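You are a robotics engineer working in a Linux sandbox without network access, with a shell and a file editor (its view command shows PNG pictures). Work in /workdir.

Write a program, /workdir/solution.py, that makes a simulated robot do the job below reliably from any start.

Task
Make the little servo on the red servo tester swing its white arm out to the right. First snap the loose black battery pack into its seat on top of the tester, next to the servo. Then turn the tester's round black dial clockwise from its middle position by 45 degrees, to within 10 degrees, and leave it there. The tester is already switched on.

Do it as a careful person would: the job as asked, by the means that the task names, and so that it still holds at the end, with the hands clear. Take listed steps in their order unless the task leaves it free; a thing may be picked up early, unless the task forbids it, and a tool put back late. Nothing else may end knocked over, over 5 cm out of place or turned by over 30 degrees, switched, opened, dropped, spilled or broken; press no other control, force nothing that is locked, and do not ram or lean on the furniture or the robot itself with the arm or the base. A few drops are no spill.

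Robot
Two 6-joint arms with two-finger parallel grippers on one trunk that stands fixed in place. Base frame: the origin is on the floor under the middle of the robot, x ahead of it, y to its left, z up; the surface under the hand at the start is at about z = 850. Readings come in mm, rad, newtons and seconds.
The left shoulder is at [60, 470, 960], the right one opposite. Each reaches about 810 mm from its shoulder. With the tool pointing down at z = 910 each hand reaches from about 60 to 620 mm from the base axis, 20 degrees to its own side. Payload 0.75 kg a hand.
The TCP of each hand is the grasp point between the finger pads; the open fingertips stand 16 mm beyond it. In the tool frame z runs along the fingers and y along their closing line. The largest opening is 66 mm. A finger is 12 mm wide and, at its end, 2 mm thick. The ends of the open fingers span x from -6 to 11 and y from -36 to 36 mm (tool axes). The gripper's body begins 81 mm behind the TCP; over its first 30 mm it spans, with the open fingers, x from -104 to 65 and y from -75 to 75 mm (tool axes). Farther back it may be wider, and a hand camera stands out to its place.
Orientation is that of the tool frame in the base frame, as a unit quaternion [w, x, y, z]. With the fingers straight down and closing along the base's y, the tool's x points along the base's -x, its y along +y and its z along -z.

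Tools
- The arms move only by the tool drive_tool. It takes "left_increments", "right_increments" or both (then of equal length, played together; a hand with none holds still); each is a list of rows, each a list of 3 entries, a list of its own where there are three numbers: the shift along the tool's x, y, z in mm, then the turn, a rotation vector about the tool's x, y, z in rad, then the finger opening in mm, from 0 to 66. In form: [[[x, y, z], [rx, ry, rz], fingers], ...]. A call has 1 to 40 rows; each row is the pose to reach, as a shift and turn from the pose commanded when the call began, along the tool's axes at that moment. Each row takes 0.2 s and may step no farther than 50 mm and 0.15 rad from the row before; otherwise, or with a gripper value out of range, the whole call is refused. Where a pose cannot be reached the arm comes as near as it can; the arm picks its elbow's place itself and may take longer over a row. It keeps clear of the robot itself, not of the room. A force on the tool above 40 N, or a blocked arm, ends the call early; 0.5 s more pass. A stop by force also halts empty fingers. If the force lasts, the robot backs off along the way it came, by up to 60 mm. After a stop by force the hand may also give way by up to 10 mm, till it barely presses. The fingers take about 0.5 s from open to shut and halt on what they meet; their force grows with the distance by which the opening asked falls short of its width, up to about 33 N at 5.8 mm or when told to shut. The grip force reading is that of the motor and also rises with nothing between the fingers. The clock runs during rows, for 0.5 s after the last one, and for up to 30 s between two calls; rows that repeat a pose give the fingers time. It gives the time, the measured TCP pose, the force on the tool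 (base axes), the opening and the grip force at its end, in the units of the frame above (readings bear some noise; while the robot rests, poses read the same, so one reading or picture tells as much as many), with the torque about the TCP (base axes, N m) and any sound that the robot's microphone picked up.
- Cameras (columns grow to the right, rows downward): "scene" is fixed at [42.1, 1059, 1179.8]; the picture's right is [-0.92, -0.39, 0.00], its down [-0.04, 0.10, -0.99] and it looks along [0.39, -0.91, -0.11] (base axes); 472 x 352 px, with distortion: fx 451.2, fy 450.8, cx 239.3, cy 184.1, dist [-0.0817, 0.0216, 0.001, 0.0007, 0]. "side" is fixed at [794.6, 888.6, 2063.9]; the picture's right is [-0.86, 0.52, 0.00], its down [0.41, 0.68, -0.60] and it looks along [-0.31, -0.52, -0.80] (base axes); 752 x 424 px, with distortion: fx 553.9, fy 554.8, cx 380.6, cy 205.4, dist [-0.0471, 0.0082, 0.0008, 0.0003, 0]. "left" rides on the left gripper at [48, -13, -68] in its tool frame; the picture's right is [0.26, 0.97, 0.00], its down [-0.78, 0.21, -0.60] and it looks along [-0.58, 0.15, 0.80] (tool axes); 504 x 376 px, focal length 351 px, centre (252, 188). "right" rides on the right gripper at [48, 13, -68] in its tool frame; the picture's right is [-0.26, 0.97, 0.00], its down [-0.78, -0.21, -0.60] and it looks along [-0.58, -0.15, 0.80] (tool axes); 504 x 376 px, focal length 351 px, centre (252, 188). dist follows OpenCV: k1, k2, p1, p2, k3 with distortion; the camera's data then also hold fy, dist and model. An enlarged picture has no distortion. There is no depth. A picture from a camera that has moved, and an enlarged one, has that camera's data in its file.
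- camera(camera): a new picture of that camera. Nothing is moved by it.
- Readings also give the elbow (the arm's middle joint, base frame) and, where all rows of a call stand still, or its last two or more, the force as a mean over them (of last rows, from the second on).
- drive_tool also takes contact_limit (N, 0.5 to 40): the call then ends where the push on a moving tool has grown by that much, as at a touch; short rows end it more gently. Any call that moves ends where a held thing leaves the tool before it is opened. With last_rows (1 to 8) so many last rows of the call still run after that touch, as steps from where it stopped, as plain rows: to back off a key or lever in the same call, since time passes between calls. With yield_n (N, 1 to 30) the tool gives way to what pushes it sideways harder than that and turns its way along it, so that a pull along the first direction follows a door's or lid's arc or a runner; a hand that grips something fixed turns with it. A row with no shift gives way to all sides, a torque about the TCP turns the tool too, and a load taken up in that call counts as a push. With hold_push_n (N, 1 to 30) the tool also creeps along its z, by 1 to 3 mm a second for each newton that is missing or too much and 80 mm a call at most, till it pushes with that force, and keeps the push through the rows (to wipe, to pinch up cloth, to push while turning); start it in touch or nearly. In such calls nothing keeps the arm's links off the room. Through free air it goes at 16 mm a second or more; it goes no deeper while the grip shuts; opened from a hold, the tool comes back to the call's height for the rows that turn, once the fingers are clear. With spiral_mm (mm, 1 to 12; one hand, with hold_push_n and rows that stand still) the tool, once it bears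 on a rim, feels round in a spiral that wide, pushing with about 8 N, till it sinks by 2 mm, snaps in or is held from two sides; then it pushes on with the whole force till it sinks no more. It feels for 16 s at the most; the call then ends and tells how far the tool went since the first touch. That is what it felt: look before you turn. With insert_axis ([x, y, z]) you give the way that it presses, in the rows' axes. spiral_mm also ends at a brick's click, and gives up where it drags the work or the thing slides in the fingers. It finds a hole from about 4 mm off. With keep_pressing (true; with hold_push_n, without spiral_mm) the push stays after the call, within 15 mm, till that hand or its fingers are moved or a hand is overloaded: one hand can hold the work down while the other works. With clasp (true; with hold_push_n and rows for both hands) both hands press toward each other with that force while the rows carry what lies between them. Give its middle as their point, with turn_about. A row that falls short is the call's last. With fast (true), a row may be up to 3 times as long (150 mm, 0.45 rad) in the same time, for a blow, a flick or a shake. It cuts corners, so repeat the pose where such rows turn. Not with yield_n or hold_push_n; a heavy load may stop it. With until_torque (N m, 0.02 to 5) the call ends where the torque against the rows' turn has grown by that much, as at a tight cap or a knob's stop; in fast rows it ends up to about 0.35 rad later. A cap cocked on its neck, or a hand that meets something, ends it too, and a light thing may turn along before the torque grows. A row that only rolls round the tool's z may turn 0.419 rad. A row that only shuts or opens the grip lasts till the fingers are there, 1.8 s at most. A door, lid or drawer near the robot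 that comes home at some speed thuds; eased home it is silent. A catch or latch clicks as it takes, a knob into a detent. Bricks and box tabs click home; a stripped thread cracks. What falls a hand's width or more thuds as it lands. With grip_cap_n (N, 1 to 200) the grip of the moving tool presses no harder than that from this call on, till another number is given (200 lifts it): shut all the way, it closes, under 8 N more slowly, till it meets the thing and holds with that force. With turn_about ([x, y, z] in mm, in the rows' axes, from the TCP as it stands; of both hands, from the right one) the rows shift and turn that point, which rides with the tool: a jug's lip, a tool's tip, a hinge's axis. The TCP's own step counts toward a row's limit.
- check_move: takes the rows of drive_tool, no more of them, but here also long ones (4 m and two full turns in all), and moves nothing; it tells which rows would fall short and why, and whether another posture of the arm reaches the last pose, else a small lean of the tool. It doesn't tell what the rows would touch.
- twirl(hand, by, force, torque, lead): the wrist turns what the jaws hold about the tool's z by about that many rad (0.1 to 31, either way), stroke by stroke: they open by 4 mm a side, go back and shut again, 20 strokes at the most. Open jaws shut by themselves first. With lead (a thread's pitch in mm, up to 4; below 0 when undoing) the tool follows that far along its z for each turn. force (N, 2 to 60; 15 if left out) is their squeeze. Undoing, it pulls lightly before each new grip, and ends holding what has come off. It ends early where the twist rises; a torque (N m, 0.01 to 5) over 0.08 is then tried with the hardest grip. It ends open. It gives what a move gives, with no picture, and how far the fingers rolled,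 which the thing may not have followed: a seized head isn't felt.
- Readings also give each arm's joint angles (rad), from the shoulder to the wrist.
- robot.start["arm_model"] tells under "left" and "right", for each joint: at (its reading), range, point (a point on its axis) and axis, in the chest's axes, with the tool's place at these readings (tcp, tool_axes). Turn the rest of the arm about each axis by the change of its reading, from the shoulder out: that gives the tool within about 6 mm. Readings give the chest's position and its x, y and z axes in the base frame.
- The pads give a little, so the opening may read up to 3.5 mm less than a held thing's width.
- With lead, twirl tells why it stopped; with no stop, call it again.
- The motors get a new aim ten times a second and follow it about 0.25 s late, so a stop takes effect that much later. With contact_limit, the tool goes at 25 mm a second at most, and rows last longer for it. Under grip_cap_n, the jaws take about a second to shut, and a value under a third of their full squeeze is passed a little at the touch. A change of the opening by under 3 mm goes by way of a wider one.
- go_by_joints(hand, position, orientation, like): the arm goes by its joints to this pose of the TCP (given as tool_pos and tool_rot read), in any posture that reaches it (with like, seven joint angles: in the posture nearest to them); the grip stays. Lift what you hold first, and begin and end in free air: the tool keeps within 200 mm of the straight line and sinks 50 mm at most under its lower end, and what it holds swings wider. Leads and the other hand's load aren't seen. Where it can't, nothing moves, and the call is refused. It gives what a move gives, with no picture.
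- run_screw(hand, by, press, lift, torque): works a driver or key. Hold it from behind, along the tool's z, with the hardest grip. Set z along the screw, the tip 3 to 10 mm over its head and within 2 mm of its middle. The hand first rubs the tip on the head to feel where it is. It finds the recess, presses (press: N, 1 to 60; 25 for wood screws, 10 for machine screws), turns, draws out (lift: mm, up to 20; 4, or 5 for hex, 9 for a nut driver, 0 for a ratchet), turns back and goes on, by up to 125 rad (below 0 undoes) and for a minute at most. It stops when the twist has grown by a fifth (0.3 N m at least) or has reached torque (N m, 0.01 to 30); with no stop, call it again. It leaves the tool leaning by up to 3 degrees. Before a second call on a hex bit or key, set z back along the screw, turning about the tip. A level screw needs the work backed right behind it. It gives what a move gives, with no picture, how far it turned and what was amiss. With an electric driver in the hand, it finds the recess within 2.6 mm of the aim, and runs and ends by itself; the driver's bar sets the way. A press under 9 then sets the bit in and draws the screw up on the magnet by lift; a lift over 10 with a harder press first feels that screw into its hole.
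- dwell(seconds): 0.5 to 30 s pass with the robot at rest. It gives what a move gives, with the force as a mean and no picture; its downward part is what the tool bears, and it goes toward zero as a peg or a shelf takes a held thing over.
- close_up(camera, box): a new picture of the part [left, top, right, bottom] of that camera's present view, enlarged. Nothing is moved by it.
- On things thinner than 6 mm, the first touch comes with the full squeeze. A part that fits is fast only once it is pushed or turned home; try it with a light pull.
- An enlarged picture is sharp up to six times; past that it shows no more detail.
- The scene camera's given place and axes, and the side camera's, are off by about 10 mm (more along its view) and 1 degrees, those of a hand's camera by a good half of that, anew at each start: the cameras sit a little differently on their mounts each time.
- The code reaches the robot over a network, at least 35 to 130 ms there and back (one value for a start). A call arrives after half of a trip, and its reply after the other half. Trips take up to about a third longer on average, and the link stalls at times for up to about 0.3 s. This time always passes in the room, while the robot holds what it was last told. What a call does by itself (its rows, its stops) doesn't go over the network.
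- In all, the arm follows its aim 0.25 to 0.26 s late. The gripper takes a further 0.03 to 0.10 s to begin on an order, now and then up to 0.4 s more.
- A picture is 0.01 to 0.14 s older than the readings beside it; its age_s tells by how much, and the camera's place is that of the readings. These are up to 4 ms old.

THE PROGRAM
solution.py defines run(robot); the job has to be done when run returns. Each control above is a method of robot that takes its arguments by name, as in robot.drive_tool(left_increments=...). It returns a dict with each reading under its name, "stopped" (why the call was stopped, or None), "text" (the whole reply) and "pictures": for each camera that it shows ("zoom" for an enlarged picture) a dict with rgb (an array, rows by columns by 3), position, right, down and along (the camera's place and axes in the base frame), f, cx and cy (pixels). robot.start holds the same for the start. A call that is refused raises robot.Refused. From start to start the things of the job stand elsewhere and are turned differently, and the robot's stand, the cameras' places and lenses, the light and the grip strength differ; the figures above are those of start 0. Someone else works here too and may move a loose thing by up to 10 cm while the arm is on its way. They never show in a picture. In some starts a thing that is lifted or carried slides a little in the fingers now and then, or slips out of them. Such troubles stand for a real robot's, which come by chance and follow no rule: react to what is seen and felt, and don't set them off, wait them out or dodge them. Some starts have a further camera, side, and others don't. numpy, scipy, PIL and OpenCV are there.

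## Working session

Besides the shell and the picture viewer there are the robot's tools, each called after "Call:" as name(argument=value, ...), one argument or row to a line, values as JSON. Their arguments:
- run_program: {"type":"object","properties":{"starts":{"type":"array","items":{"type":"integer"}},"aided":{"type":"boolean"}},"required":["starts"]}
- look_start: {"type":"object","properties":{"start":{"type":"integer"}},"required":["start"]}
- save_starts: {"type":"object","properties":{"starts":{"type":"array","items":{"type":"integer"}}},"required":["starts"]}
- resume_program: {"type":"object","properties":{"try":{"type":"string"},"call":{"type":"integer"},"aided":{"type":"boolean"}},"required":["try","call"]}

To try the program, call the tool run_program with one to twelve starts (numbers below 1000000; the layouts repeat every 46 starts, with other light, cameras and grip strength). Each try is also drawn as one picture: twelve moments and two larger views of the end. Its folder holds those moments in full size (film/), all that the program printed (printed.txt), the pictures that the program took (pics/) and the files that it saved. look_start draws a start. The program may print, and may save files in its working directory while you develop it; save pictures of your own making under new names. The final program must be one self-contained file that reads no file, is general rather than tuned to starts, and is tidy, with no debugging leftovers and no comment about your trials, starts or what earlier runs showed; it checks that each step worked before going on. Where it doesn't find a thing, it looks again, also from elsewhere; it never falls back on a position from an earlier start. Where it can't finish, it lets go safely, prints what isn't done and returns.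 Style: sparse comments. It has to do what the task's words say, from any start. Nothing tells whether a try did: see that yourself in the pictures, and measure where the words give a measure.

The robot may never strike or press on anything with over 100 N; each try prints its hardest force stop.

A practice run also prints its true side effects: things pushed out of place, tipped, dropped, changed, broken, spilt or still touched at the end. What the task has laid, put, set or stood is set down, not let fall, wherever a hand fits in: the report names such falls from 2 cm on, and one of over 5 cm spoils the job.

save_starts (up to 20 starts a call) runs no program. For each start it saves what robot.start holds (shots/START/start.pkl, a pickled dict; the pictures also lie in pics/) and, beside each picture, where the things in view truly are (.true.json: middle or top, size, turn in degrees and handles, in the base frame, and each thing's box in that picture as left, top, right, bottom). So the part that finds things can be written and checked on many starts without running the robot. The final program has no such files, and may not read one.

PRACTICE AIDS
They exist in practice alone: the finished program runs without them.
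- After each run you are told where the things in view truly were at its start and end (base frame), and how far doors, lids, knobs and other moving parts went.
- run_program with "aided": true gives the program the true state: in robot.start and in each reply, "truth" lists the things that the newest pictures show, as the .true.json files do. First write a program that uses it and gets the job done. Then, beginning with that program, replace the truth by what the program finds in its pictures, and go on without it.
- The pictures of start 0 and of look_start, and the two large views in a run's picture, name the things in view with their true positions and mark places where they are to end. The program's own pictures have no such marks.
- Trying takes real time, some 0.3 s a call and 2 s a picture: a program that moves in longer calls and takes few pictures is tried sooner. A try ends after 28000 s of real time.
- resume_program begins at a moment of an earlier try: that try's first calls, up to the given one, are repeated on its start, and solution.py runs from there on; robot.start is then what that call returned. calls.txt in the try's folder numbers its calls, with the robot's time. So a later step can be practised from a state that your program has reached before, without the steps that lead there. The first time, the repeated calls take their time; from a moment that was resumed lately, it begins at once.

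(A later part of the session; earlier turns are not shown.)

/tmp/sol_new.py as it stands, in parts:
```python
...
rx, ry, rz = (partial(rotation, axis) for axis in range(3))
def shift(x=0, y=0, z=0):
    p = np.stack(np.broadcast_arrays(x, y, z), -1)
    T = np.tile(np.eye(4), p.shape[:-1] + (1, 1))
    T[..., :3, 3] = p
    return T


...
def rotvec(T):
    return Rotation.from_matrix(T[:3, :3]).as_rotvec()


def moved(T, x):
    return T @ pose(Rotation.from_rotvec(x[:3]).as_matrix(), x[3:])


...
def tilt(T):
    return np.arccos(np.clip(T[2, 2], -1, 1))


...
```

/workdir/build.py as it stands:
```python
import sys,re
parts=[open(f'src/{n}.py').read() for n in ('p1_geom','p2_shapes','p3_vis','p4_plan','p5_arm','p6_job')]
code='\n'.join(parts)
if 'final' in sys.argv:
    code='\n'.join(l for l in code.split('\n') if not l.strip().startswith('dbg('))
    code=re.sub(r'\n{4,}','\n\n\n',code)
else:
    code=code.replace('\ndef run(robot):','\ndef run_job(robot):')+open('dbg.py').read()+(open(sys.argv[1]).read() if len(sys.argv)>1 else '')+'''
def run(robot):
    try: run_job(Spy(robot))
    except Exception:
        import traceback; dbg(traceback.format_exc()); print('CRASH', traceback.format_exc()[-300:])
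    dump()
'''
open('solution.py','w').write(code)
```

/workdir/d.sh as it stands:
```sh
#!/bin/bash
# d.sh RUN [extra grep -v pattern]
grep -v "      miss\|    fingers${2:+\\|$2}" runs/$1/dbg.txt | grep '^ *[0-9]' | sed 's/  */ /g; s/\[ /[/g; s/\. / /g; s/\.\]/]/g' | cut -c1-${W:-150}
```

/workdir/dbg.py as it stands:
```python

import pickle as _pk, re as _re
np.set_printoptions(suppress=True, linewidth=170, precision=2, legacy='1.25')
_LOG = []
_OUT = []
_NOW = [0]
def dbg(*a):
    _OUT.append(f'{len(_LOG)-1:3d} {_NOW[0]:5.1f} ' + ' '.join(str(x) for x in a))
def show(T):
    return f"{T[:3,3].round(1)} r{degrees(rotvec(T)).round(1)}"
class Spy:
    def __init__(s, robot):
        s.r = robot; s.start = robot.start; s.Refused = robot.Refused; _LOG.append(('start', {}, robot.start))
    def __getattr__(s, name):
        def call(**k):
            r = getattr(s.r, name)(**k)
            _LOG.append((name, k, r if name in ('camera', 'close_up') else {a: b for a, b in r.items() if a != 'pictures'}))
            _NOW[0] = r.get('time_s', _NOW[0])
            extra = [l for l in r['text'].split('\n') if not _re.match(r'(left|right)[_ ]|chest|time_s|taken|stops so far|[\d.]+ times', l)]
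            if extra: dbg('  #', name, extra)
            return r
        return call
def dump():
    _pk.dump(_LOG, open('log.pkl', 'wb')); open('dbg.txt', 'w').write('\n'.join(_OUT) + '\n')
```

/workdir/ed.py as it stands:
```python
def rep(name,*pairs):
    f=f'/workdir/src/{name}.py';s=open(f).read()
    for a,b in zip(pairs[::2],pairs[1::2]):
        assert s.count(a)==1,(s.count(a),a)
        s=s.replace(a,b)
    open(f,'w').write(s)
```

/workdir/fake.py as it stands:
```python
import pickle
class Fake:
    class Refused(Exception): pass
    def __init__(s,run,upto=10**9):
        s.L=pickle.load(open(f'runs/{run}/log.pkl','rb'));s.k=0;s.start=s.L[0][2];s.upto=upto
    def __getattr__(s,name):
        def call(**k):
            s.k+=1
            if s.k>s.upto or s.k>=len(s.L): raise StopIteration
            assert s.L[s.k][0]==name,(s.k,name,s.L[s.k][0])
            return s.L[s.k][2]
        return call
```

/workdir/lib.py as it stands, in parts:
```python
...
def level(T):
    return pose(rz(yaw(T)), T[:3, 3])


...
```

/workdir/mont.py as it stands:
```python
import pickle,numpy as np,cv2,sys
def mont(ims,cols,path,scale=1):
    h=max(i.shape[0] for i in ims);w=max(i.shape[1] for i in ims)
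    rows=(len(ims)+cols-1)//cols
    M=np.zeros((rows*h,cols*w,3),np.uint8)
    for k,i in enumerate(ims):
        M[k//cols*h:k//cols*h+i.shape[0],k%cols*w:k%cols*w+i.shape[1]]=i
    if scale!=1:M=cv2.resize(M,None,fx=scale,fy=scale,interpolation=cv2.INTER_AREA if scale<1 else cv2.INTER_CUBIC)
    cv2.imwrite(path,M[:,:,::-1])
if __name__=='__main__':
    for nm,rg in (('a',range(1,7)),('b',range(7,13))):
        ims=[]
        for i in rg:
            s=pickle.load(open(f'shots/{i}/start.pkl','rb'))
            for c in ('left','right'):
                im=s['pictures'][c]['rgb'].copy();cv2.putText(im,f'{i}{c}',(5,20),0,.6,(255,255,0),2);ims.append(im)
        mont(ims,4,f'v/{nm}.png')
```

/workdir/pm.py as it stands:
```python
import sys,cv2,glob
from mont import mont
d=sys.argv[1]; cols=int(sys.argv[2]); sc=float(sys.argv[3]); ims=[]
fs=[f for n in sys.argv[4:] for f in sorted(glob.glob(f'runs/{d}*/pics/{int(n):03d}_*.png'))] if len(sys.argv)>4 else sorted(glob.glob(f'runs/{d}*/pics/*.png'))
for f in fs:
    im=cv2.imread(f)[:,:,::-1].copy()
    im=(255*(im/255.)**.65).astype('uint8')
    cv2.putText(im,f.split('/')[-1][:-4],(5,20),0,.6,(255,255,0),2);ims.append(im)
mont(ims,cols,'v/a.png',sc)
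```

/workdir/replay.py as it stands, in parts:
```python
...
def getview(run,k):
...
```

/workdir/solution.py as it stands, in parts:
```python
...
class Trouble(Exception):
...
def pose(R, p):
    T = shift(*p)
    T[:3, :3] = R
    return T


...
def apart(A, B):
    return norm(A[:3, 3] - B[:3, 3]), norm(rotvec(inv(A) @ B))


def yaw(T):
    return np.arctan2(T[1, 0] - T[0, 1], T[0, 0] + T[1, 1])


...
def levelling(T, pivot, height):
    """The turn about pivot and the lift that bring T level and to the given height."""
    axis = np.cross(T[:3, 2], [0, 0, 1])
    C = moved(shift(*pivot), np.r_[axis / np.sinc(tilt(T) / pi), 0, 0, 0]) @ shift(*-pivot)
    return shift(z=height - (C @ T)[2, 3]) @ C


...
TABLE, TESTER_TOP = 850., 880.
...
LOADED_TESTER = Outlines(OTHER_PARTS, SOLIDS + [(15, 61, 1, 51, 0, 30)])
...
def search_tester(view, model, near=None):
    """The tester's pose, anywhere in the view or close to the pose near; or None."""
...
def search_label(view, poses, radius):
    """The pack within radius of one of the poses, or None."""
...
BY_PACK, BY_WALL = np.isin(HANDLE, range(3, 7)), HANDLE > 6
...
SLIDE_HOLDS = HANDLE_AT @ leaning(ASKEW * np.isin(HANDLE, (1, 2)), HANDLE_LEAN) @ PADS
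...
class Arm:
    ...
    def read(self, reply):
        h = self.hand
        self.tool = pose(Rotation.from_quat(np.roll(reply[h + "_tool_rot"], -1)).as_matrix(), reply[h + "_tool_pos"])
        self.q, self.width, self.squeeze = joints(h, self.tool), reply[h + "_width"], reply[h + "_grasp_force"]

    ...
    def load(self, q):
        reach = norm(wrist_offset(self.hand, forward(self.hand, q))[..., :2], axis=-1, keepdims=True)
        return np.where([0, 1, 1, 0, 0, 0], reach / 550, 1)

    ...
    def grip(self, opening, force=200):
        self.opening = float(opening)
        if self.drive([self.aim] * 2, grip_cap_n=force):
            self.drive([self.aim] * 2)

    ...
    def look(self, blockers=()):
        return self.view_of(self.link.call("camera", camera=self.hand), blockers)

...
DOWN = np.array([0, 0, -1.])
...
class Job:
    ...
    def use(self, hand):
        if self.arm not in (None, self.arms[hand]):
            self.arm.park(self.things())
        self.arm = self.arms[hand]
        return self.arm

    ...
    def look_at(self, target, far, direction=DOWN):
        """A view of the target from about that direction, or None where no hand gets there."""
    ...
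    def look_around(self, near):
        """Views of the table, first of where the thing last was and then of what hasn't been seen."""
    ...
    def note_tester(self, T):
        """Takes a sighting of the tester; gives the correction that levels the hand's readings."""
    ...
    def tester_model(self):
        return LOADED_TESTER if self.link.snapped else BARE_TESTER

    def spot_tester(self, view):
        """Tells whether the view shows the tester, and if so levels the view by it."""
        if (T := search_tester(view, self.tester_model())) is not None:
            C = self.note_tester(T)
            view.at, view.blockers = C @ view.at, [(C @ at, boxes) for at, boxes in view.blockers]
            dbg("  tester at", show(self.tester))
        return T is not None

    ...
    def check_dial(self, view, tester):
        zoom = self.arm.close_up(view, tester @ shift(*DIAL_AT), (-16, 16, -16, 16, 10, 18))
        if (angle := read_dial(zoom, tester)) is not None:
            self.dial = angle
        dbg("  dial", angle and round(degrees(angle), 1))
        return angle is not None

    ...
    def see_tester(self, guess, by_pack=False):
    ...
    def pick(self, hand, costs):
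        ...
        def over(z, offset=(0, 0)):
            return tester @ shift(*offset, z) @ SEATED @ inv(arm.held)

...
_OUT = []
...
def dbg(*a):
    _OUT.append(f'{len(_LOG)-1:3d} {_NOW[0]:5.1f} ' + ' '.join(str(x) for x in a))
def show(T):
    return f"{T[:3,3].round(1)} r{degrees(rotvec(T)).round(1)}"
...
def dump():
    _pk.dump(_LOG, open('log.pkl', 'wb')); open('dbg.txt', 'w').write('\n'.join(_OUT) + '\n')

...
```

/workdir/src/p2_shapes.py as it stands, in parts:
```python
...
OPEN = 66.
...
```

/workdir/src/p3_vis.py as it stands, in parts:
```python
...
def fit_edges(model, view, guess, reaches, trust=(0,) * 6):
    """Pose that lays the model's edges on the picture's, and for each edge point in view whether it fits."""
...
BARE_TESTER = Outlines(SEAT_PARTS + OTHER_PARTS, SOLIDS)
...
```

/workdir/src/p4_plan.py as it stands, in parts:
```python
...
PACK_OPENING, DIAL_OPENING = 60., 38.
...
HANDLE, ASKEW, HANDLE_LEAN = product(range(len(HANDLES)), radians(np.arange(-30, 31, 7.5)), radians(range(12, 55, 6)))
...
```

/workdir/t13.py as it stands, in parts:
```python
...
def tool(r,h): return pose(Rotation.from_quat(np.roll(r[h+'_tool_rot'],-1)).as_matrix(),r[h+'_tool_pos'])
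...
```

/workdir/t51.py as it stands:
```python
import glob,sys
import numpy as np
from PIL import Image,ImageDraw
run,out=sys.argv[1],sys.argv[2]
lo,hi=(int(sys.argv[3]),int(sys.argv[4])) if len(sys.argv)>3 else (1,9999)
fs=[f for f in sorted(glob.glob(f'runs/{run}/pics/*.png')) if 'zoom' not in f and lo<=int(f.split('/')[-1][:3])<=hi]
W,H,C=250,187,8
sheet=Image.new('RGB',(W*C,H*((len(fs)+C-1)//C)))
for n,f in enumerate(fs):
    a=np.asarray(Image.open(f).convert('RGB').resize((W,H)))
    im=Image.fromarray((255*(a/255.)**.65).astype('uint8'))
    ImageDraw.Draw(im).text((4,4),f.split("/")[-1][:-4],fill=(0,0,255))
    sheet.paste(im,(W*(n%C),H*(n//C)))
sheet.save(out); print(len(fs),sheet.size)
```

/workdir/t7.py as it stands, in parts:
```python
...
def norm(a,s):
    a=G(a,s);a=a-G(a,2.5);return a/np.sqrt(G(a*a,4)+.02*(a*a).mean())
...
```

```bash
cd /workdir && W=128 ./d.sh 034_start37 | grep -v " label \| boxes \| mark \| None$\|held moved\|past the\|in seat" | sed 's/ q \[.*//' | awk '$1<=95' | cut -d' ' -f1,3- | grep -v "close \| tester \[" | head -40; cat t34.py | head -30; python3 t34.py 034_start37 | tail -12; python3 pm.py 034_start37 5 .7 2>/dev/null; ls runs/034_start37/pics/*left.png | wc -l; python3 t51.py 034_start37 v/s37.png 170 300
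```

```text
 23.0 tester at [637.7 194.2 880 ] r[-0 -0 77.9]
 28.7 pack at [450.1 13.8 865 ] r[0 0 -89.8] up
 28.7 MOVE PACK left 7 [460 40 865] r[0 0 0] False
 54.0 gripped 52.0 33.4 off [-0.6 2.4 0.3] r[0.1 -0.1 0.2]
 62.1 tester at [651.6 203.2 880 ] r[0 0 84]
 68.1 SHORT [-1.1 1.5 18.1] [-1 -27 -5 1 5 0]
 70.6 pack at [434.6 -8.2 865 ] r[0 0 -78.8] up
 70.6 MOVE PACK right 18 [420 -40 865] r[0 0 0] False
 95.6 gripped 43.5 33.0 off [-0 -1 -0.7] r[-0.1 -0.1 0.3]
 114.7 set down [-2.3 -0.6 2.9] r[0.5 -0.6 0.4]
 135.9 tester at [652.3 208.7 880 ] r[0 0 85.4]
 142.0 pack at [404.4 -42.5 861 ] r[1.8 11.4 9.5] up
 142.0 SEAT ('left', 85) 9.1
 172.5 gripped 0.0 24.7 off [-0.2 -5.5 18.4] r[-2.2 -0.9 -0.4]
 182.3 tester at [655 203.2 880 ] r[-0 0 83.7]
 188.1 pack at [409.3 -58.5 867.5] r[2.4 12.4 8.6] up
 188.1 SEAT ('left', 86) 8.8
exec(open('replay.py').read())
import re
def parse(m):
    x=[float(s) for s in re.findall(r'-?[0-9.]+',m)];return TT(*x[:6])
def dense(w): return np.vstack([lattice(finger_boxes(w),3),lattice(GRIPPER_BODY,8)])
for run in sys.argv[1:]:
    L=log(run);lines=open(f'runs/{run}/dbg.txt').read().split('\n');T=None;out=[];ang=0
    ev={}
    for l in lines:
        if l[:3].strip().isdigit(): ev.setdefault(int(l[:3]),[]).append(l)
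    for k,(c,a,r) in enumerate(L):
        for l in ev.get(k,[]):
            if m:=re.search(r'     tester (\[.*)',l): T=parse(m[1])
            if m:=re.search(r'turned .* -> (.*)',l): ang=float(m[1])
        if c=='drive_tool' and T is not None:
            h='left' if 'left_increments' in a else 'right'
            P=dense(r[h+'_width']);X=apply(tool_of(r,h),P)
            H=T@shift(*HORN_AT[:2])@rz(-radians(ang))@shift(*-HORN_AT[:2])
            d=distance(X,H,HORN)
            if d.min()<7: out.append(f'{k}:{d.min():.1f}@{P[d.argmin()].round().astype(int)}')
    print(run,*out)
034_start37 147:3.4@[-13  52 -24] 195:-1.3@[ 4 16  0] 197:-3.4@[10 12  0] 198:-2.4@[ 4 19 -2] 230:3.3@[18 30 -5] 231:2.3@[ 24  27 -32] 232:2.2@[ 28  22 -35] 234:6.9@[ 28 -11 -35] 249:4.0@[-18 -25 -19] 250:2.1@[-22 -25 -24] 251:1.9@[-22 -25 -24] 274:4.9@[ -4 -33  16] 276:4.9@[-18 -28 -19] 277:6.5@[-18 -28 -19] 278:6.7@[-18 -28 -19]
69
27 (2000, 748)
```

View /workdir/v/s37.png

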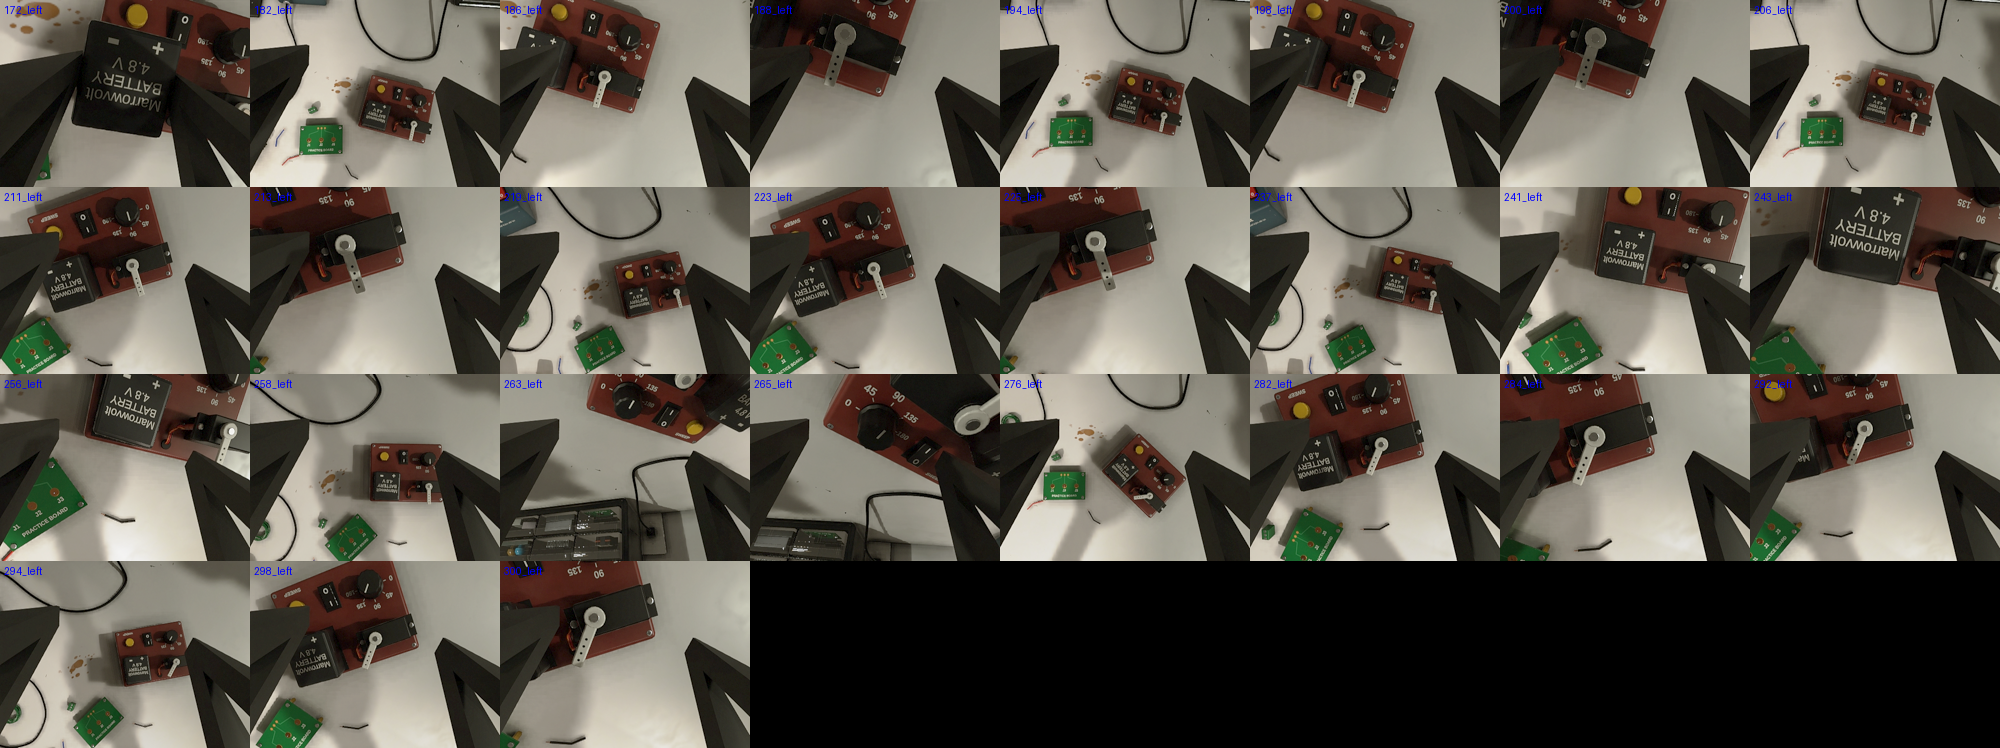

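```bash
cd /workdir && cat replay.py | head -20; cat > t57.py <<'E'
import glob,re,pickle,numpy as np
import solution as S
from solution import *
V=r'\[([^\]]*)\]'
def P(m,i=1): return pose(Rotation.from_rotvec(radians(np.array(m[i+1].split(),float))).as_matrix(),np.array(m[i].split(),float))
out=[]
for f in sorted(glob.glob('runs/0*/dbg.txt')):
    if int(f[5:8])<18 or f[5:8]=='030': continue
    L=pickle.load(open(f[:-7]+'log.pkl','rb'));last=None
    for l in open(f):
        if not l[:3].strip().isdigit(): continue
        k=int(l[:3]);c,a,r=L[k]
        if c!='camera': continue
        h=a['camera'];tool=pose(Rotation.from_quat(np.roll(r[h+'_tool_rot'],-1)).as_matrix(),r[h+'_tool_pos'])
        if m:=re.search(r' (?:tester) '+V+' r'+V+r' ([\d.]+) (\d+)',l): last=dict(run=f[5:-8],k=k,h=h,tool=tool,T=P(m),fit=float(m[3]),n=int(m[4]),kind='tester',use=None)
        elif m:=re.search(r' label '+V+' r'+V+r' ([\d.]+)',l): last=dict(run=f[5:-8],k=k,h=h,tool=tool,T=P(m),fit=float(m[3]),n=999,kind='pack',use=None)
        elif last and last['k']==k and (m:=re.search(r' close \w+ (\d+) ',l)): out.append({**last,'use':int(m[1])})
        elif last and last['k']==k and 'tester at' in l: out.append({**last,'use':'survey','at':P(re.search(V+' r'+V,l))})
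    out.append(None)
pickle.dump(out,open('sightings.pkl','wb'));print(len(out))
E
python3 t57.py; cat > t58.py <<'E'
import pickle,numpy as np
from solution import *
np.set_printoptions(suppress=True,precision=2,linewidth=150)
D=pickle.load(open('sightings.pkl','rb'))
good=lambda d:d and d['fit']>.6 and d['n']>50
sl=lambda d:degrees(d['T'][:2,2])
mx={};res={'tester':[],'pack':[]};prev={}
for d in D:
    if d is None: prev={};continue
    if not good(d): continue
    if d['kind']=='tester': mx[d['run'].split('start')[1],d['h']]=max(mx.get((d['run'].split('start')[1],d['h']),0),norm(sl(d)))
    if d['h'] in prev and (d['use']==80 or d['use']=='survey'): res[d['kind']].append((norm(sl(d)),norm(sl(d)-prev[d['h']])))
    if d['kind']=='tester': prev[d['h']]=sl(d)
print('max slant per arm',len(mx),np.percentile(list(mx.values()),[10,50,75,90,95,100]))
for k,v in res.items(): print(k,len(v),'slant',np.percentile(np.array(v)[:,0],[50,90,99]),'change from last',np.percentile(np.array(v)[:,1],[50,90,99]))
for kind in ('tester','pack'):
    X=[];Y=[]
    for a,b in zip(D,D[1:]):
        if good(a) and good(b) and a['kind']==b['kind']==kind and a['use']!='survey' and b['use']!='survey' and b['use']<a['use'] and b['k']-a['k']<4 and apart(a['tool'],b['tool'])[1]<.2:
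            C=levelling(a['T'],np.zeros(3),0)[:3,:3]; dp=b['tool'][:3,3]-a['tool'][:3,3]
            X.append(dp-C.T@dp);Y.append(b['T'][:3,3]-a['T'][:3,3])
    X,Y=np.array(X),np.array(Y);s=(X*Y).sum()/(X*X).sum()
    print(kind,len(X),'slope',round(s,2),'jump',np.percentile(norm(Y,axis=1),[50,90,99]),'residual',np.percentile(norm(Y-X,axis=1),[50,90,99]),np.percentile(norm(Y-s*X,axis=1),[50,90,99]))
E
python3 t58.py
```

```text
# helpers to look at logged pictures with the present vision code
import pickle,json,glob,sys
from mont import mont
exec(''.join(open(f).read() for f in ('src/p1_geom.py','dbg.py','src/p2_shapes.py','src/p3_vis.py')))
def tool_of(r,h): return pose(Rotation.from_quat(np.roll(r[h+'_tool_rot'],-1)).as_matrix(),r[h+'_tool_pos'])
_L={}
def log(run):
    if run not in _L: _L[run]=pickle.load(open(f'runs/{run}/log.pkl','rb'))
    return _L[run]
def getview(run,k):
    L=log(run);c,a,r=L[k];h=a['camera']
    last=[x[2] for x in L[:k] if 'left_tool_pos' in x[2]][-1];tool=tool_of(last,h)
    p=r['pictures'][h if c=='camera' else 'zoom']
    ims=[];v0=None
    for j,(c2,a2,r2) in enumerate(L):
        if j==0 or c2=='camera' and a2['camera']==h and len(ims)<3:
            ims.append(blur(np.log(np.float32(r2['pictures'][h]['rgb']).sum(2)+20),1))
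    s=L[0][2];t0=tool_of(s,h);v0=View(s['pictures'][h],camera_pose(s['pictures'][h],apply(t0,CAMERA_AT[h])),[])
    o=fingers_offset(v0,t0,np.mean(ims,0))
    return View(p,camera_pose(p,apply(tool,CAMERA_AT[h]-o)),[(tool,finger_boxes(last[h+'_width']))]),toolTraceback (most recent call last):
  File "/workdir/t57.py", line 14, in <module>
    h=a['camera'];tool=pose(Rotation.from_quat(np.roll(r[h+'_tool_rot'],-1)).as_matrix(),r[h+'_tool_pos'])
                                                       ~^^^^^^^^^^^^^^^
KeyError: 'right_tool_rot'
Traceback (most recent call last):
  File "/workdir/t58.py", line 4, in <module>
    D=pickle.load(open('sightings.pkl','rb'))
                  ~~~~^^^^^^^^^^^^^^^^^^^^^^
FileNotFoundError: [Errno 2] No such file or directory: 'sightings.pkl'
```

```bash
cd /workdir && sed -i "s/        h=a\['camera'\];tool=/        r=[x[2] for x in L[:k] if 'left_tool_pos' in x[2]][-1]\n        h=a['camera'];tool=/" t57.py && python3 t57.py && python3 t58.py
```

```text
1878
max slant per arm 131 [ 1.39  2.94  4.39  5.04  6.33 12.5 ]
tester 846 slant [ 2.79  6.28 10.25] change from last [0.71 2.17 4.8 ]
pack 163 slant [ 4.06  7.2  12.01] change from last [ 3.75  5.71 10.69]
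tester 396 slope 0.95 jump [1.7  4.18 8.01] residual [0.8  2.06 3.76] [0.79 2.08 3.76]
pack 169 slope 0.6 jump [2.52 6.02 9.77] residual [2.93 4.16 5.51] [2.07 4.01 6.44]
```

```bash
cd /workdir && cat >> t58.py <<'E'
print('pack jumps by the median tester slant')
X=[];Y=[];Z=[];hist={};B=[]
for a,b in zip(D,D[1:]):
    if a is None: hist={};continue
    if a['kind']=='tester': hist.setdefault(a['h'],[]).append(rotvec(levelling(a['T'],np.zeros(3),0)))
    if good(a) and good(b) and a['kind']==b['kind']=='pack' and b['use']<a['use'] and b['k']-a['k']<4 and apart(a['tool'],b['tool'])[1]<.2 and a['h'] in hist:
        C=Rotation.from_rotvec(np.median(hist[a['h']][-5:],0)).as_matrix(); dp=b['tool'][:3,3]-a['tool'][:3,3]
        X.append(dp-C.T@dp);Y.append(b['T'][:3,3]-a['T'][:3,3]);Z.append(b['tool'][:3,:3].T@(Y[-1]-X[-1]))
        B.append(np.r_[degrees(b['T'][:3,:3].T@C.T@[0,0,1])[:2],degrees(b['tool'][:3,:3].T@(b['T'][:3,2]-C.T@[0,0,1]))])
X,Y=np.array(X),np.array(Y);s=(X*Y).sum()/(X*X).sum()
print(len(X),'slope',round(s,2),'jump',np.percentile(norm(Y,axis=1),[50,90,99]),'residual',np.percentile(norm(Y-X,axis=1),[50,90,99]),'in tool',np.mean(Z,0),np.std(Z,0))
print('label tilt bias (pack frame, tool frame)',np.mean(B,0),np.std(B,0))
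# survey scatter between surveys of the same hand
E
python3 t58.py | tail -3; W=120 ./d.sh 034_start41 | grep "peck\|TROUBLE\|held moved\|gripped" | head -14
```

```text
pack jumps by the median tester slant
163 slope 0.83 jump [2.52 5.98 9.91] residual [1.8  3.95 6.79] in tool [ 0.67 -0.49 -0.44] [1.57 1.44 0.91]
label tilt bias (pack frame, tool frame) [-0.94  0.99  0.89 -0.19  0.57] [1.88 2.51 2.06 2.21 1.2 ]
 19 56.6 gripped 47.4 32.0 off [0.1 -0.2 0.4] r[-0.1 -0.1 -0.1]
 21 58.4 held moved [-3.3 0.2 2.4] r[0.3 -0.9 0.5]
 23 65.2 held moved [-0.2 -0 -0 ] r[-0 0.1 0 ]
 48 117.6 gripped 43.3 31.9 off [0.1 -0.4 -1.9] r[-0 0 0]
 50 119.5 held moved [0.8 3.6 -0.9] r[-0.1 0.2 -0.1]
 52 125.8 held moved [0.1 0.1 0.1] r[0.1 0.1 0 ]
 55 132.8 peck [0 0] [0.4 -0.5 2.9] r[0.2 0.1 -0.1] -> [0.1 -0.5 1.6] r[0.3 0.2 0 ] False
 57 134.8 held moved [-0.1 -0.2 0.2] r[0.5 -0.3 -0.1]
 60 142.2 peck [-0.8 1.2] [-1.3 2.1 5 ] r[0.3 0.1 -0.1] -> [-1.5 2.7 2.2] r[0.3 0.5 -0.1] False
 62 144.2 held moved [0 -0.1 0.1] r[-0.2 -0.5 -0.1]
 65 151.4 peck [-2 -0.8] [-2.6 -1.7 6.3] r[-0.4 0.2 -0.1] -> [-2.6 -1.9 3.8] r[-0.1 0.4 -0.2] False
 67 153.4 held moved [-0.1 -0.3 0.4] r[1 -0.4 -0 ]
 70 160.6 peck [1.6 1.2] [1.2 1.2 7.2] r[0 -0.1 0 ] -> [1.6 1.9 3.1] r[0.1 0.2 0.2] False
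 72 162.6 held moved [-0.1 0.1 -0 ] r[0.2 0.1 0 ]
```

```bash
cd /workdir && cp -r src old/src_034 && python3 - <<'E'
from ed import rep
rep('p1_geom','''def levelling(T, pivot, height):
    """The turn about pivot and the lift that bring T level and to the given height."""
    axis = np.cross(T[:3, 2], [0, 0, 1])
    C = moved(shift(*pivot), np.r_[axis / np.sinc(tilt(T) / pi), 0, 0, 0]) @ shift(*-pivot)
    return shift(z=height - (C @ T)[2, 3]) @ C
''','''def slant_of(T):
    """The rotation vector that would bring T level."""
    return np.cross(T[:3, 2], [0, 0, 1]) / np.sinc(tilt(T) / pi)


def turn_about(pivot, vector):
    return moved(shift(*pivot), np.r_[vector, 0, 0, 0]) @ shift(*-pivot)
''')
rep('p3_vis','''    def project(self, X, T=np.eye(4)):''','''    def move(self, C):
        self.at, self.blockers = C @ self.at, [(C @ at, boxes) for at, boxes in self.blockers]

    def project(self, X, T=np.eye(4)):''',
'''    least = 1 if near is None else .35 if apart(T, near)[0] < 8 else .55
    sure = fits.mean() > .42 and fits.sum() > 60 or fits.mean() > least and fits.sum() > 20
    return T if sure and tilt(T) < .25 else None''',
'''    sure = fits.mean() > .42 and fits.sum() > 60 or near is not None and fits.mean() > .55 and fits.sum() > 25
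    return T if sure and tilt(T) < .33 else None''',
'''def refit_tester(view, tester):
    """The tester's pose, checked against the little that shows past the held pack; None where it has gone."""''',
'''def refit_tester(view, model, tester):
    """The tester's pose, checked against a view that shows little of it; None where it has gone."""''',
'fit_edges(BARE_TESTER, view, T, (9, 6','fit_edges(model, view, T, (9, 6')
rep('p4_plan','''# The tester is slid by its servo, by the seated pack or by a push on a wall: the fingers' place, heading and opening.
HANDLES = np.array([(-51, 26, 29, 0, 50), (-38, 26, 29, -90, OPEN), (-38, 26, 29, 90, OPEN),
                    *[(38, 26, 15, heading, PACK_OPENING) for heading in (0, 90, 180, 270)],
                    (-78, 0, -9, 0, OPEN), (0, -65, -9, 90, OPEN), (78, 0, -9, 180, OPEN), (0, 65, -9, 270, OPEN)])''',
'''# The tester is slid by its servo, by the seated pack or by a push on a wall:
# the fingers' place and heading, how far they open and how far they shut.
HANDLES = np.array([(-51, 26, 29, 0, 50, 9), (-38, 26, 29, -90, OPEN, 42), (-38, 26, 29, 90, OPEN, 42),
                    *[(38, 26, 15, heading, PACK_OPENING, 33) for heading in (0, 90, 180, 270)],
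                    *[(*wall, -9, 90 * k, OPEN, OPEN) for k, wall in enumerate([(-78, 0), (0, -65), (78, 0), (0, 65)])]])''',
'''HANDLE_AT, SLIDE_OPENINGS = shift(*HANDLES[HANDLE, :3].T) @ rz(radians(HANDLES[HANDLE, 3])), HANDLES[HANDLE, 4]''',
'''HANDLE_AT = shift(*HANDLES[HANDLE, :3].T) @ rz(radians(HANDLES[HANDLE, 3]))
SLIDE_OPENINGS, SLIDE_SHUT = HANDLES[HANDLE, 4:].T''')
rep('p5_arm','''        self.goal, self.failed = None, []
''','''        self.goal, self.failed, self.slants = None, [], []
''','''    def load(self, q):''','''    def levelling(self, pivot):
        """The turn that levels what this hand sees: the hand leans otherwise than it reads."""
        return turn_about(pivot, np.median(self.slants[-5:], 0) if self.slants else np.zeros(3))

    def parallax(self, goal):
        """How far things will seem to have moved, owing to that lean, when the tool has gone to goal."""
        step = (goal - self.tool)[:3, 3]
        return shift(*step - step @ self.levelling(step)[:3, :3])

    def load(self, q):''')
E
grep -n "def look_at" -A62 src/p6_job.py | head -80; grep -n "def survey" -A22 src/p6_job.py | head -8; grep -n "def see_tester" -A52 src/p6_job.py | grep -n "dbg"; grep -n "def slide_tester" -A42 src/p6_job.py | tail -27
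```

```text
55:    def look_at(self, target, far, direction=DOWN):
56-        """A view of the target from about that direction, or None where no hand gets there."""
57-        costs = both_hands(view_costs, target, direction, far)
58-        for cost, (hand, arm) in zip(costs, self.arms.items()):
59-            cost += abs(joints(hand, view_poses(hand, target, far)) - arm.q).max(1) / 6 + .5 * (arm is not self.arm)
60-        if not (best := cheapest(costs)):
61-            return None
62-        self.use(best[0]).travel(view_poses(best[0], target, far)[best[1]], self.things(), 40)
63-        return self.arm.look()
64-
65-    def look_around(self, near):
66-        """Views of the table, first of where the thing last was and then of what hasn't been seen."""
67-        targets = np.vstack([LOOKOUTS.mean(0) if near is None else np.r_[near[:2, 3], TABLE], LOOKOUTS])
68-        around = targets[:, None] + grid(-60, 60, -60, 60, 20).reshape(-1, 3)
69-        far, seen = norm(targets - targets[0], axis=1), np.zeros(around.shape[:2], bool)
70-        for _ in targets:
71-            k = np.argmin(far + 400 * seen.mean(1))
72-            far[k] = inf
73-            if view := self.look_at(targets[k], 380):
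74-                seen |= view.shows(around)
75-                yield view
76-
77-    def note_tester(self, T):
78-        """Takes a sighting of the tester; gives the correction that levels the hand's readings."""
79-        C = levelling(T, self.arm.tool[:3, 3], TESTER_TOP)
80-        if self.pack_rides():
81-            self.pack = C @ T @ inv(self.tester) @ self.pack
82-        self.tester = C @ T
83-        if self.grabbed_at is not None:
84-            self.dragged, self.grabbed_at = self.dragged @ inv(self.grabbed_at) @ self.tester, None
85-        return C
86-
87-    def tester_model(self):
88-        return LOADED_TESTER if self.link.snapped else BARE_TESTER
89-
90-    def spot_tester(self, view):
91-        """Tells whether the view shows the tester, and if so levels the view by it."""
92-        if (T := search_tester(view, self.tester_model())) is not None:
93-            C = self.note_tester(T)
94-            view.at, view.blockers = C @ view.at, [(C @ at, boxes) for at, boxes in view.blockers]
95-            dbg("  tester at", show(self.tester))
96-        return T is not None
97-
98-    def note_ground(self, view, things):
99-        seen = bare_ground(view, things)
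100-        self.ground = np.where(seen, seen, self.ground)
101-
102-    def spot_box(self, view, tester_seen, near=None):
103-        """Something like the pack, on the table or else on the tester."""
104-        def allowed(X):
105-            reach = np.min([norm(X - at, axis=-1) for at in SHOULDER.values()], 0)
106-            return (reach < 790) & (near is None or near_to(near, 60)(X))
107-
108-        def beside(X):
109-            return allowed(X) & (distance(X, self.tester @ shift(z=10), CASE) > (8 if tester_seen else 35))
110-
111-        def on_top(X):
112-            free = (distance(X, self.tester @ shift(z=35), CASE) < 1) & (distance(X, self.tester, SERVO + DIAL) > 14)
113-            off_seat = distance(X, self.tester @ SEATED, [(0,) * 6]) > 30 * seat_is_bare(view, self.tester)
114-            return allowed(X) & free & off_seat
115-
116-        return (search_box(view, TABLE, self.things(False), beside)
117-                or tester_seen and search_box(view, TESTER_TOP, [], on_top))
179:    def survey(self):
180-        view = next(filter(self.spot_tester, self.look_around(self.tester)), None)
181-        if view is None:
182-            raise Trouble("the tester is nowhere to be seen")
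183-        self.seated = self.link.snapped and self.check_seat(view)
184-        if self.seated:
185-            self.pack, self.box, self.label = self.tester @ SEATED, PACK_BOX, "up"
186-            self.note_ground(view, self.things())
41:237-            dbg("   close", hand, far, k, round(cost[k], 1), "jump", show(inv(guess) @ at), "q", arm.q)
383-                                  partial(self.see_tester, by_pack=self.seated), (80, 30))
384-        arm = self.arm
385-        arm.grip(SLIDE_OPENINGS[k])
386-        arm.line(tester @ SLIDE_GRIPS[k])
387-        self.grabbed_at = self.tester
388-        arm.grip(OPEN * BY_WALL[k], 20)
389-        dbg("  gripped servo", arm.width, arm.squeeze)
390-        if arm.width < 14:
391-            raise Trouble("the fingers didn't get hold of the tester")
392-        end = tester @ move @ SLIDE_HOLDS[k]
393-        stages = int(apart(arm.tool, end)[0] / 15) + 1 if BY_PACK[k] else 1
394-        for T in between(arm.tool, shift(z=-1) @ end, np.arange(1, stages + 1) / stages):
395-            if BY_PACK[k]:
396-                self.keep_seated()
397-            arm.line(pulled_in(hand, T, 1), free=False)
398-        dbg("  slid", show(inv(end) @ arm.tool))
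399-        guess = arm.tool @ inv(SLIDE_HOLDS[k])
400-        if BY_PACK[k]:
401-            self.keep_seated()
402-        arm.release(SLIDE_OPENINGS[k])
403-        self.see_tester(guess, self.seated)
404-        dbg("  dragged", show(self.dragged))
405-
406-    def keep_seated(self):
407-        if not self.link.snapped:
408-            self.arm.press(3, 10)
409-        if not self.link.snapped:
```

```bash
cd /workdir && python3 - <<'E'
from ed import rep
rep('p6_job',
'''        self.tester = self.grabbed_at = None
        self.dragged = np.eye(4)
''','''        self.tester = self.home = self.surveyor = self.sighting = None
        self.dragged, self.grabs = np.eye(4), [0, 0]
''',
'''    def look_at(self, target, far, direction=DOWN):''','''    def look_at(self, target, far, direction=DOWN, by=None):''',
'''.max(1) / 6 + .5 * (arm is not self.arm)
''','''.max(1) / 6
            cost += 9 * (hand != by) if by else .5 * (arm is not self.arm)
''',
'''    def look_around(self, near):''','''    def look_around(self, near, by=None):''',
'''self.look_at(targets[k], 380):''','''self.look_at(targets[k], 380, by=by):''',
'''        C = levelling(T, self.arm.tool[:3, 3], TESTER_TOP)
''','''        self.arm.slants.append(slant_of(T))
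        C = turn_about(self.arm.tool[:3, 3], slant_of(T))
        C = shift(z=TESTER_TOP - (C @ T)[2, 3]) @ C
''',
'''        if self.grabbed_at is not None:
            self.dragged, self.grabbed_at = self.dragged @ inv(self.grabbed_at) @ self.tester, None
''','',
'''        """Tells whether the view shows the tester, and if so levels the view by it."""
        if (T := search_tester(view, self.tester_model())) is not None:
            C = self.note_tester(T)
            view.at, view.blockers = C @ view.at, [(C @ at, boxes) for at, boxes in view.blockers]
            dbg("  tester at", show(self.tester))
''','''        """Levels the view and tells whether it shows the tester."""
        T = search_tester(view, self.tester_model())
        view.move(self.arm.levelling(self.arm.tool[:3, 3]) if T is None else self.note_tester(T))
        dbg("  tester at" if T is not None else "  no tester", T is not None and show(self.tester))
''',
'''    def survey(self):
        view = next(filter(self.spot_tester, self.look_around(self.tester)), None)
        if view is None:
            raise Trouble("the tester is nowhere to be seen")
''','''    def find_tester(self):
        """Also learns how far the robot has dragged it, always by the same hand, as the two see it differently."""
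        views = self.look_around(self.tester, self.surveyor if self.ever_slid else None)
        if (view := next(filter(self.spot_tester, views), None)) is None:
            raise Trouble("the tester is nowhere to be seen")
        if not self.ever_slid or not self.just_slid and apart(self.home @ self.dragged, self.tester)[0] > 25:
            self.home = self.tester @ inv(self.dragged)
        self.dragged, self.surveyor, self.just_slid = inv(self.home) @ self.tester, self.arm.hand, False
        dbg("  dragged", show(self.dragged))
        return view

    def survey(self):
        view = self.find_tester()
''',
'''        self.dragged, self.grabs = np.eye(4), [0, 0]
''','''        self.dragged, self.ever_slid, self.just_slid = np.eye(4), False, False
''',
'''    def see_tester(self, guess, by_pack=False):''','''    def see_tester(self, guess, again):''',
'''        view = self.view = self.arm.look(''','''        view = self.arm.look(''',
'''        if T is None and by_pack:
''','''        if T is None and again:
            T = refit_tester(view, self.tester_model(), guess)
        if T is None and self.seated:
''',
'''        self.note_tester(T)
        return T

    def see_pack(self, guess):
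        view, T = self.arm.look(), None
        if self.label == "up":
            T = search_label(view, guess, 8)
''','''        self.note_tester(T)
        self.sighting = view, T
        return T

    def see_pack(self, guess, again):
        view, level, T = self.arm.look(), self.arm.levelling(self.arm.tool[:3, 3]), None
        view.move(level)
        guess = level @ guess
        if self.label == "up":
            T = search_label(view, guess, 8) if again else None
''',
'''@ rz(yaw(T))
        return T
''','''@ rz(yaw(T))
        return inv(level) @ T
''',
'''        """Measures a thing anew from each of the distances; gives its pose and the index of the best grip."""
        arm, k, things, known = self.use(hand), None, self.things(), at
        for far in distances:
''','''        """Measures a thing from each of the distances; gives its pose as read at the best grip, and that grip."""
        arm, k, things, known = self.use(hand), None, self.things(), at
        at = inv(arm.levelling((known @ grips)[:, :3, 3].mean(0))) @ known
        for stage, far in enumerate(distances):
''',
'''            guess, at = at, see(at)
''','''            guess, ahead = at, arm.parallax(at @ grips[k])
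            at = see(inv(ahead) @ guess, stage > 0)
            at = arm.parallax(at @ grips[k]) @ at
''',
'''    def pick(self, hand, costs):
''','''    def pick(self, hand, costs):
        if not self.arms[hand].slants and (view := self.look_at(self.tester[:3, 3], 380, by=hand)):
            self.spot_tester(view)
''',
'''            if (tester := refit_tester(view, tester)) is None:
                raise Trouble("the tester is not where it was")
''','''            ahead = arm.parallax(over(0))
            if (seen := refit_tester(view, BARE_TESTER, inv(ahead) @ tester)) is None:
                raise Trouble("the tester is not where it was")
            tester = ahead @ seen
''',
'''partial(self.see_tester, by_pack=self.seated), (80, 30))''','''self.see_tester, (80, 30))''',
'''        self.grabbed_at = self.tester
        arm.grip(OPEN * BY_WALL[k], 20)
''','''        self.ever_slid = self.just_slid = True
        arm.grip(SLIDE_SHUT[k], 20)
''',
'''        if arm.width < 14:
''','''        if arm.width < SLIDE_SHUT[k] + 4 < OPEN:
''',
'''        end = tester @ move @ SLIDE_HOLDS[k]
''','''        end = tester @ move @ SLIDE_HOLDS[k]
        end = arm.parallax(end) @ end
''',
'''        guess = arm.tool @ inv(SLIDE_HOLDS[k])
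''','''        self.note_tester(arm.tool @ inv(SLIDE_HOLDS[k]))
''',
'''        self.see_tester(guess, self.seated)
        dbg("  dragged", show(self.dragged))
''','',
'''self.check_dial(self.view, tester)''','''self.check_dial(*self.sighting)''',
'''        home = self.tester @ inv(self.dragged)
        if self.seated''','''        home = self.tester @ inv(self.dragged)
        if self.seated''')
E
python3 build.py && python3 -c "import solution" && awk 'length>120' src/*.py | grep -v dbg; grep -n "levelling\|partial" src/*.py | cut -c1-140
cat > t59.py <<'E'
# replay the close views of the tester with the new prediction and fallback
import pickle,sys
import solution as S
from solution import *
exec(open('replay.py').read().split('_L={}')[1].join(['_L={}','']))
def tool_of(r,h): return pose(Rotation.from_quat(np.roll(r[h+'_tool_rot'],-1)).as_matrix(),r[h+'_tool_pos'])
for run,ks in (('034_start37',(157,168,180,191,208,228,246,262,273,289)),('033_start41',(317,329,345,356,373))):
    for k in ks:
        v0,t0=getview(run,k-2);v,t=getview(run,k)
        import re
        l=[l for l in open(f'runs/{run}/dbg.txt') if l.startswith(f'{k-2:3d}') and ' tester [' in l][0]
        x=[float(s) for s in re.findall(r'-?[0-9.]+',l.split('tester')[1])]
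        T0=pose(Rotation.from_rotvec(radians(x[3:6])).as_matrix(),x[:3])
        C=Rotation.from_rotvec(slant_of(T0)).as_matrix();d=(t-t0)[:3,3];g=shift(*d-d@C)@T0
        S._OUT.clear()
        T=search_tester(v,LOADED_TESTER,g);R=refit_tester(v,LOADED_TESTER,g)
        print(run[-2:],k,'free',T is not None and show(inv(g)@T),S._OUT[0].split(']')[-1],'| refit',R is not None,S._OUT[-1].split('pack')[-1])
E
python3 t59.py
```

```text
                    *[(*wall, -9, 90 * k, OPEN, OPEN) for k, wall in enumerate([(-78, 0), (0, -65), (78, 0), (0, 65)])]])
src/p1_geom.py:10:from functools import lru_cache, partial
src/p1_geom.py:41:rx, ry, rz = (partial(rotation, axis) for axis in range(3))
src/p5_arm.py:54:    def levelling(self, pivot):
src/p5_arm.py:61:        return shift(*step - step @ self.levelling(step)[:3, :3])
src/p6_job.py:94:        view.move(self.arm.levelling(self.arm.tool[:3, 3]) if T is None else self.note_tester(T))
src/p6_job.py:222:        view, level, T = self.arm.look(), self.arm.levelling(self.arm.tool[:3, 3]), None
src/p6_job.py:240:        at = inv(arm.levelling((known @ grips)[:, :3, 3].mean(0))) @ known
37 157 free [4.6 1.9 0.7] r[ 0.6 -0.4  0.7]  0.82 50 | refit True  [ 4.1  0.7 -0. ] r[-0.   0.  -0.1] 0.46 29
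37 168 free [4.7 2.1 7.8] r[-1.2 -2.4  1. ]  0.64 39 | refit True  [ 3.1  0.3 -0. ] r[-0.   0.  -0.7] 0.41 28
37 180 free [4.  2.4 1.3] r[ 0.6 -0.7  0. ]  0.85 68 | refit True  [ 3.7  2.  -0. ] r[ 0.  -0.  -0.1] 0.4 32
37 191 free [3.  1.2 1.2] r[ 0.7 -0.5  0.2]  0.78 57 | refit True  [ 2.   0.6 -0. ] r[-0.   0.  -0.5] 0.32 23
37 208 free False  0.5 22 | refit False  [3.8 0.7 0. ] r[ 0.  0. -0.] 0.21 10
37 228 free [-2.9 -3.7  0.6] r[ 0.3 -0.3 -0.6]  0.6 73 | refit True  [-2.1 -4.5 -0. ] r[-0.  -0.  -0.6] 0.49 59
37 246 free [1.4 1.5 2. ] r[ 0.9 -0.2 -0. ]  0.7 59 | refit True  [ 0.9  2.4 -0. ] r[-0.  -0.   0.1] 0.36 32
37 262 free [2.3 0.6 1.8] r[ 0.8 -0.4  0.1]  0.74 53 | refit True  [ 1.8  0.  -0. ] r[0. 0. 0.] 0.38 27
37 273 free [2.  0.  1.4] r[ 0.7 -0.4  0.1]  0.77 59 | refit True  [ 1.5  1.  -0. ] r[-0.  -0.   0.3] 0.4 32
37 289 free [2.5 2.2 0.2] r[-0.3 -0.1 -0.6]  0.87 62 | refit True  [2.6 1.7 0. ] r[-0.  -0.  -0.6] 0.86 62
41 317 free [-1.3  2.9  3.2] r[0.  0.1 1.4]  0.71 56 | refit False  [-1.7  3.6 -0. ] r[0.  0.  0.6] 0.25 20
41 329 free [2.4 1.  2.8] r[0.2 0.2 0.9]  0.77 95 | refit True  [ 1.9  2.2 -0. ] r[-0.  -0.   0.6] 0.31 40
41 345 free [-2.4  1.2  3.4] r[ 1.8 -1.3  0.8]  0.65 73 | refit True  [-2.6  2.3 -0. ] r[ 0.  -0.   0.8] 0.62 77
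41 356 free [-2.8  1.   4.5] r[ 2.8 -1.5  0.8]  0.59 71 | refit True  [-3.  2.  0.] r[ 0.  -0.   0.7] 0.49 66
41 373 free False  0.48 58 | refit True  [-1.7  4.3  0. ] r[ 0.  -0.   0.7] 0.41 53
```

```bash
cd /workdir && python3 - <<'E'
from ed import rep
rep('p4_plan','''                    *[(*wall, -9, 90 * k, OPEN, OPEN) for k, wall in enumerate([(-78, 0), (0, -65), (78, 0), (0, 65)])]])''',
'''                    (-78, 0, -9, 0, OPEN, OPEN), (0, -65, -9, 90, OPEN, OPEN),
                    (78, 0, -9, 180, OPEN, OPEN), (0, 65, -9, 270, OPEN, OPEN)])''')
E
python3 build.py && python3 -c "import solution" && cat t41.py | head -30; python3 t41.py 034_start38 2>&1 | tail -3
```

```text
import sys
from solution import *
import solution
from fake import Fake
job=Job(Fake(sys.argv[1]));job.park()
try:
    while True:
        job.survey()
        if not job.undone(): break
        job.step()
except (StopIteration,AssertionError) as e: print('ended',repr(e))
print(*[l for l in solution._OUT if re.search('SLIDE|DIAL|SEAT',l)],sep='\n')
 -1   0.0 SEAT ('right', 31) 2.2
 -1   0.0 DIAL ('left', 7, 358) -45
```

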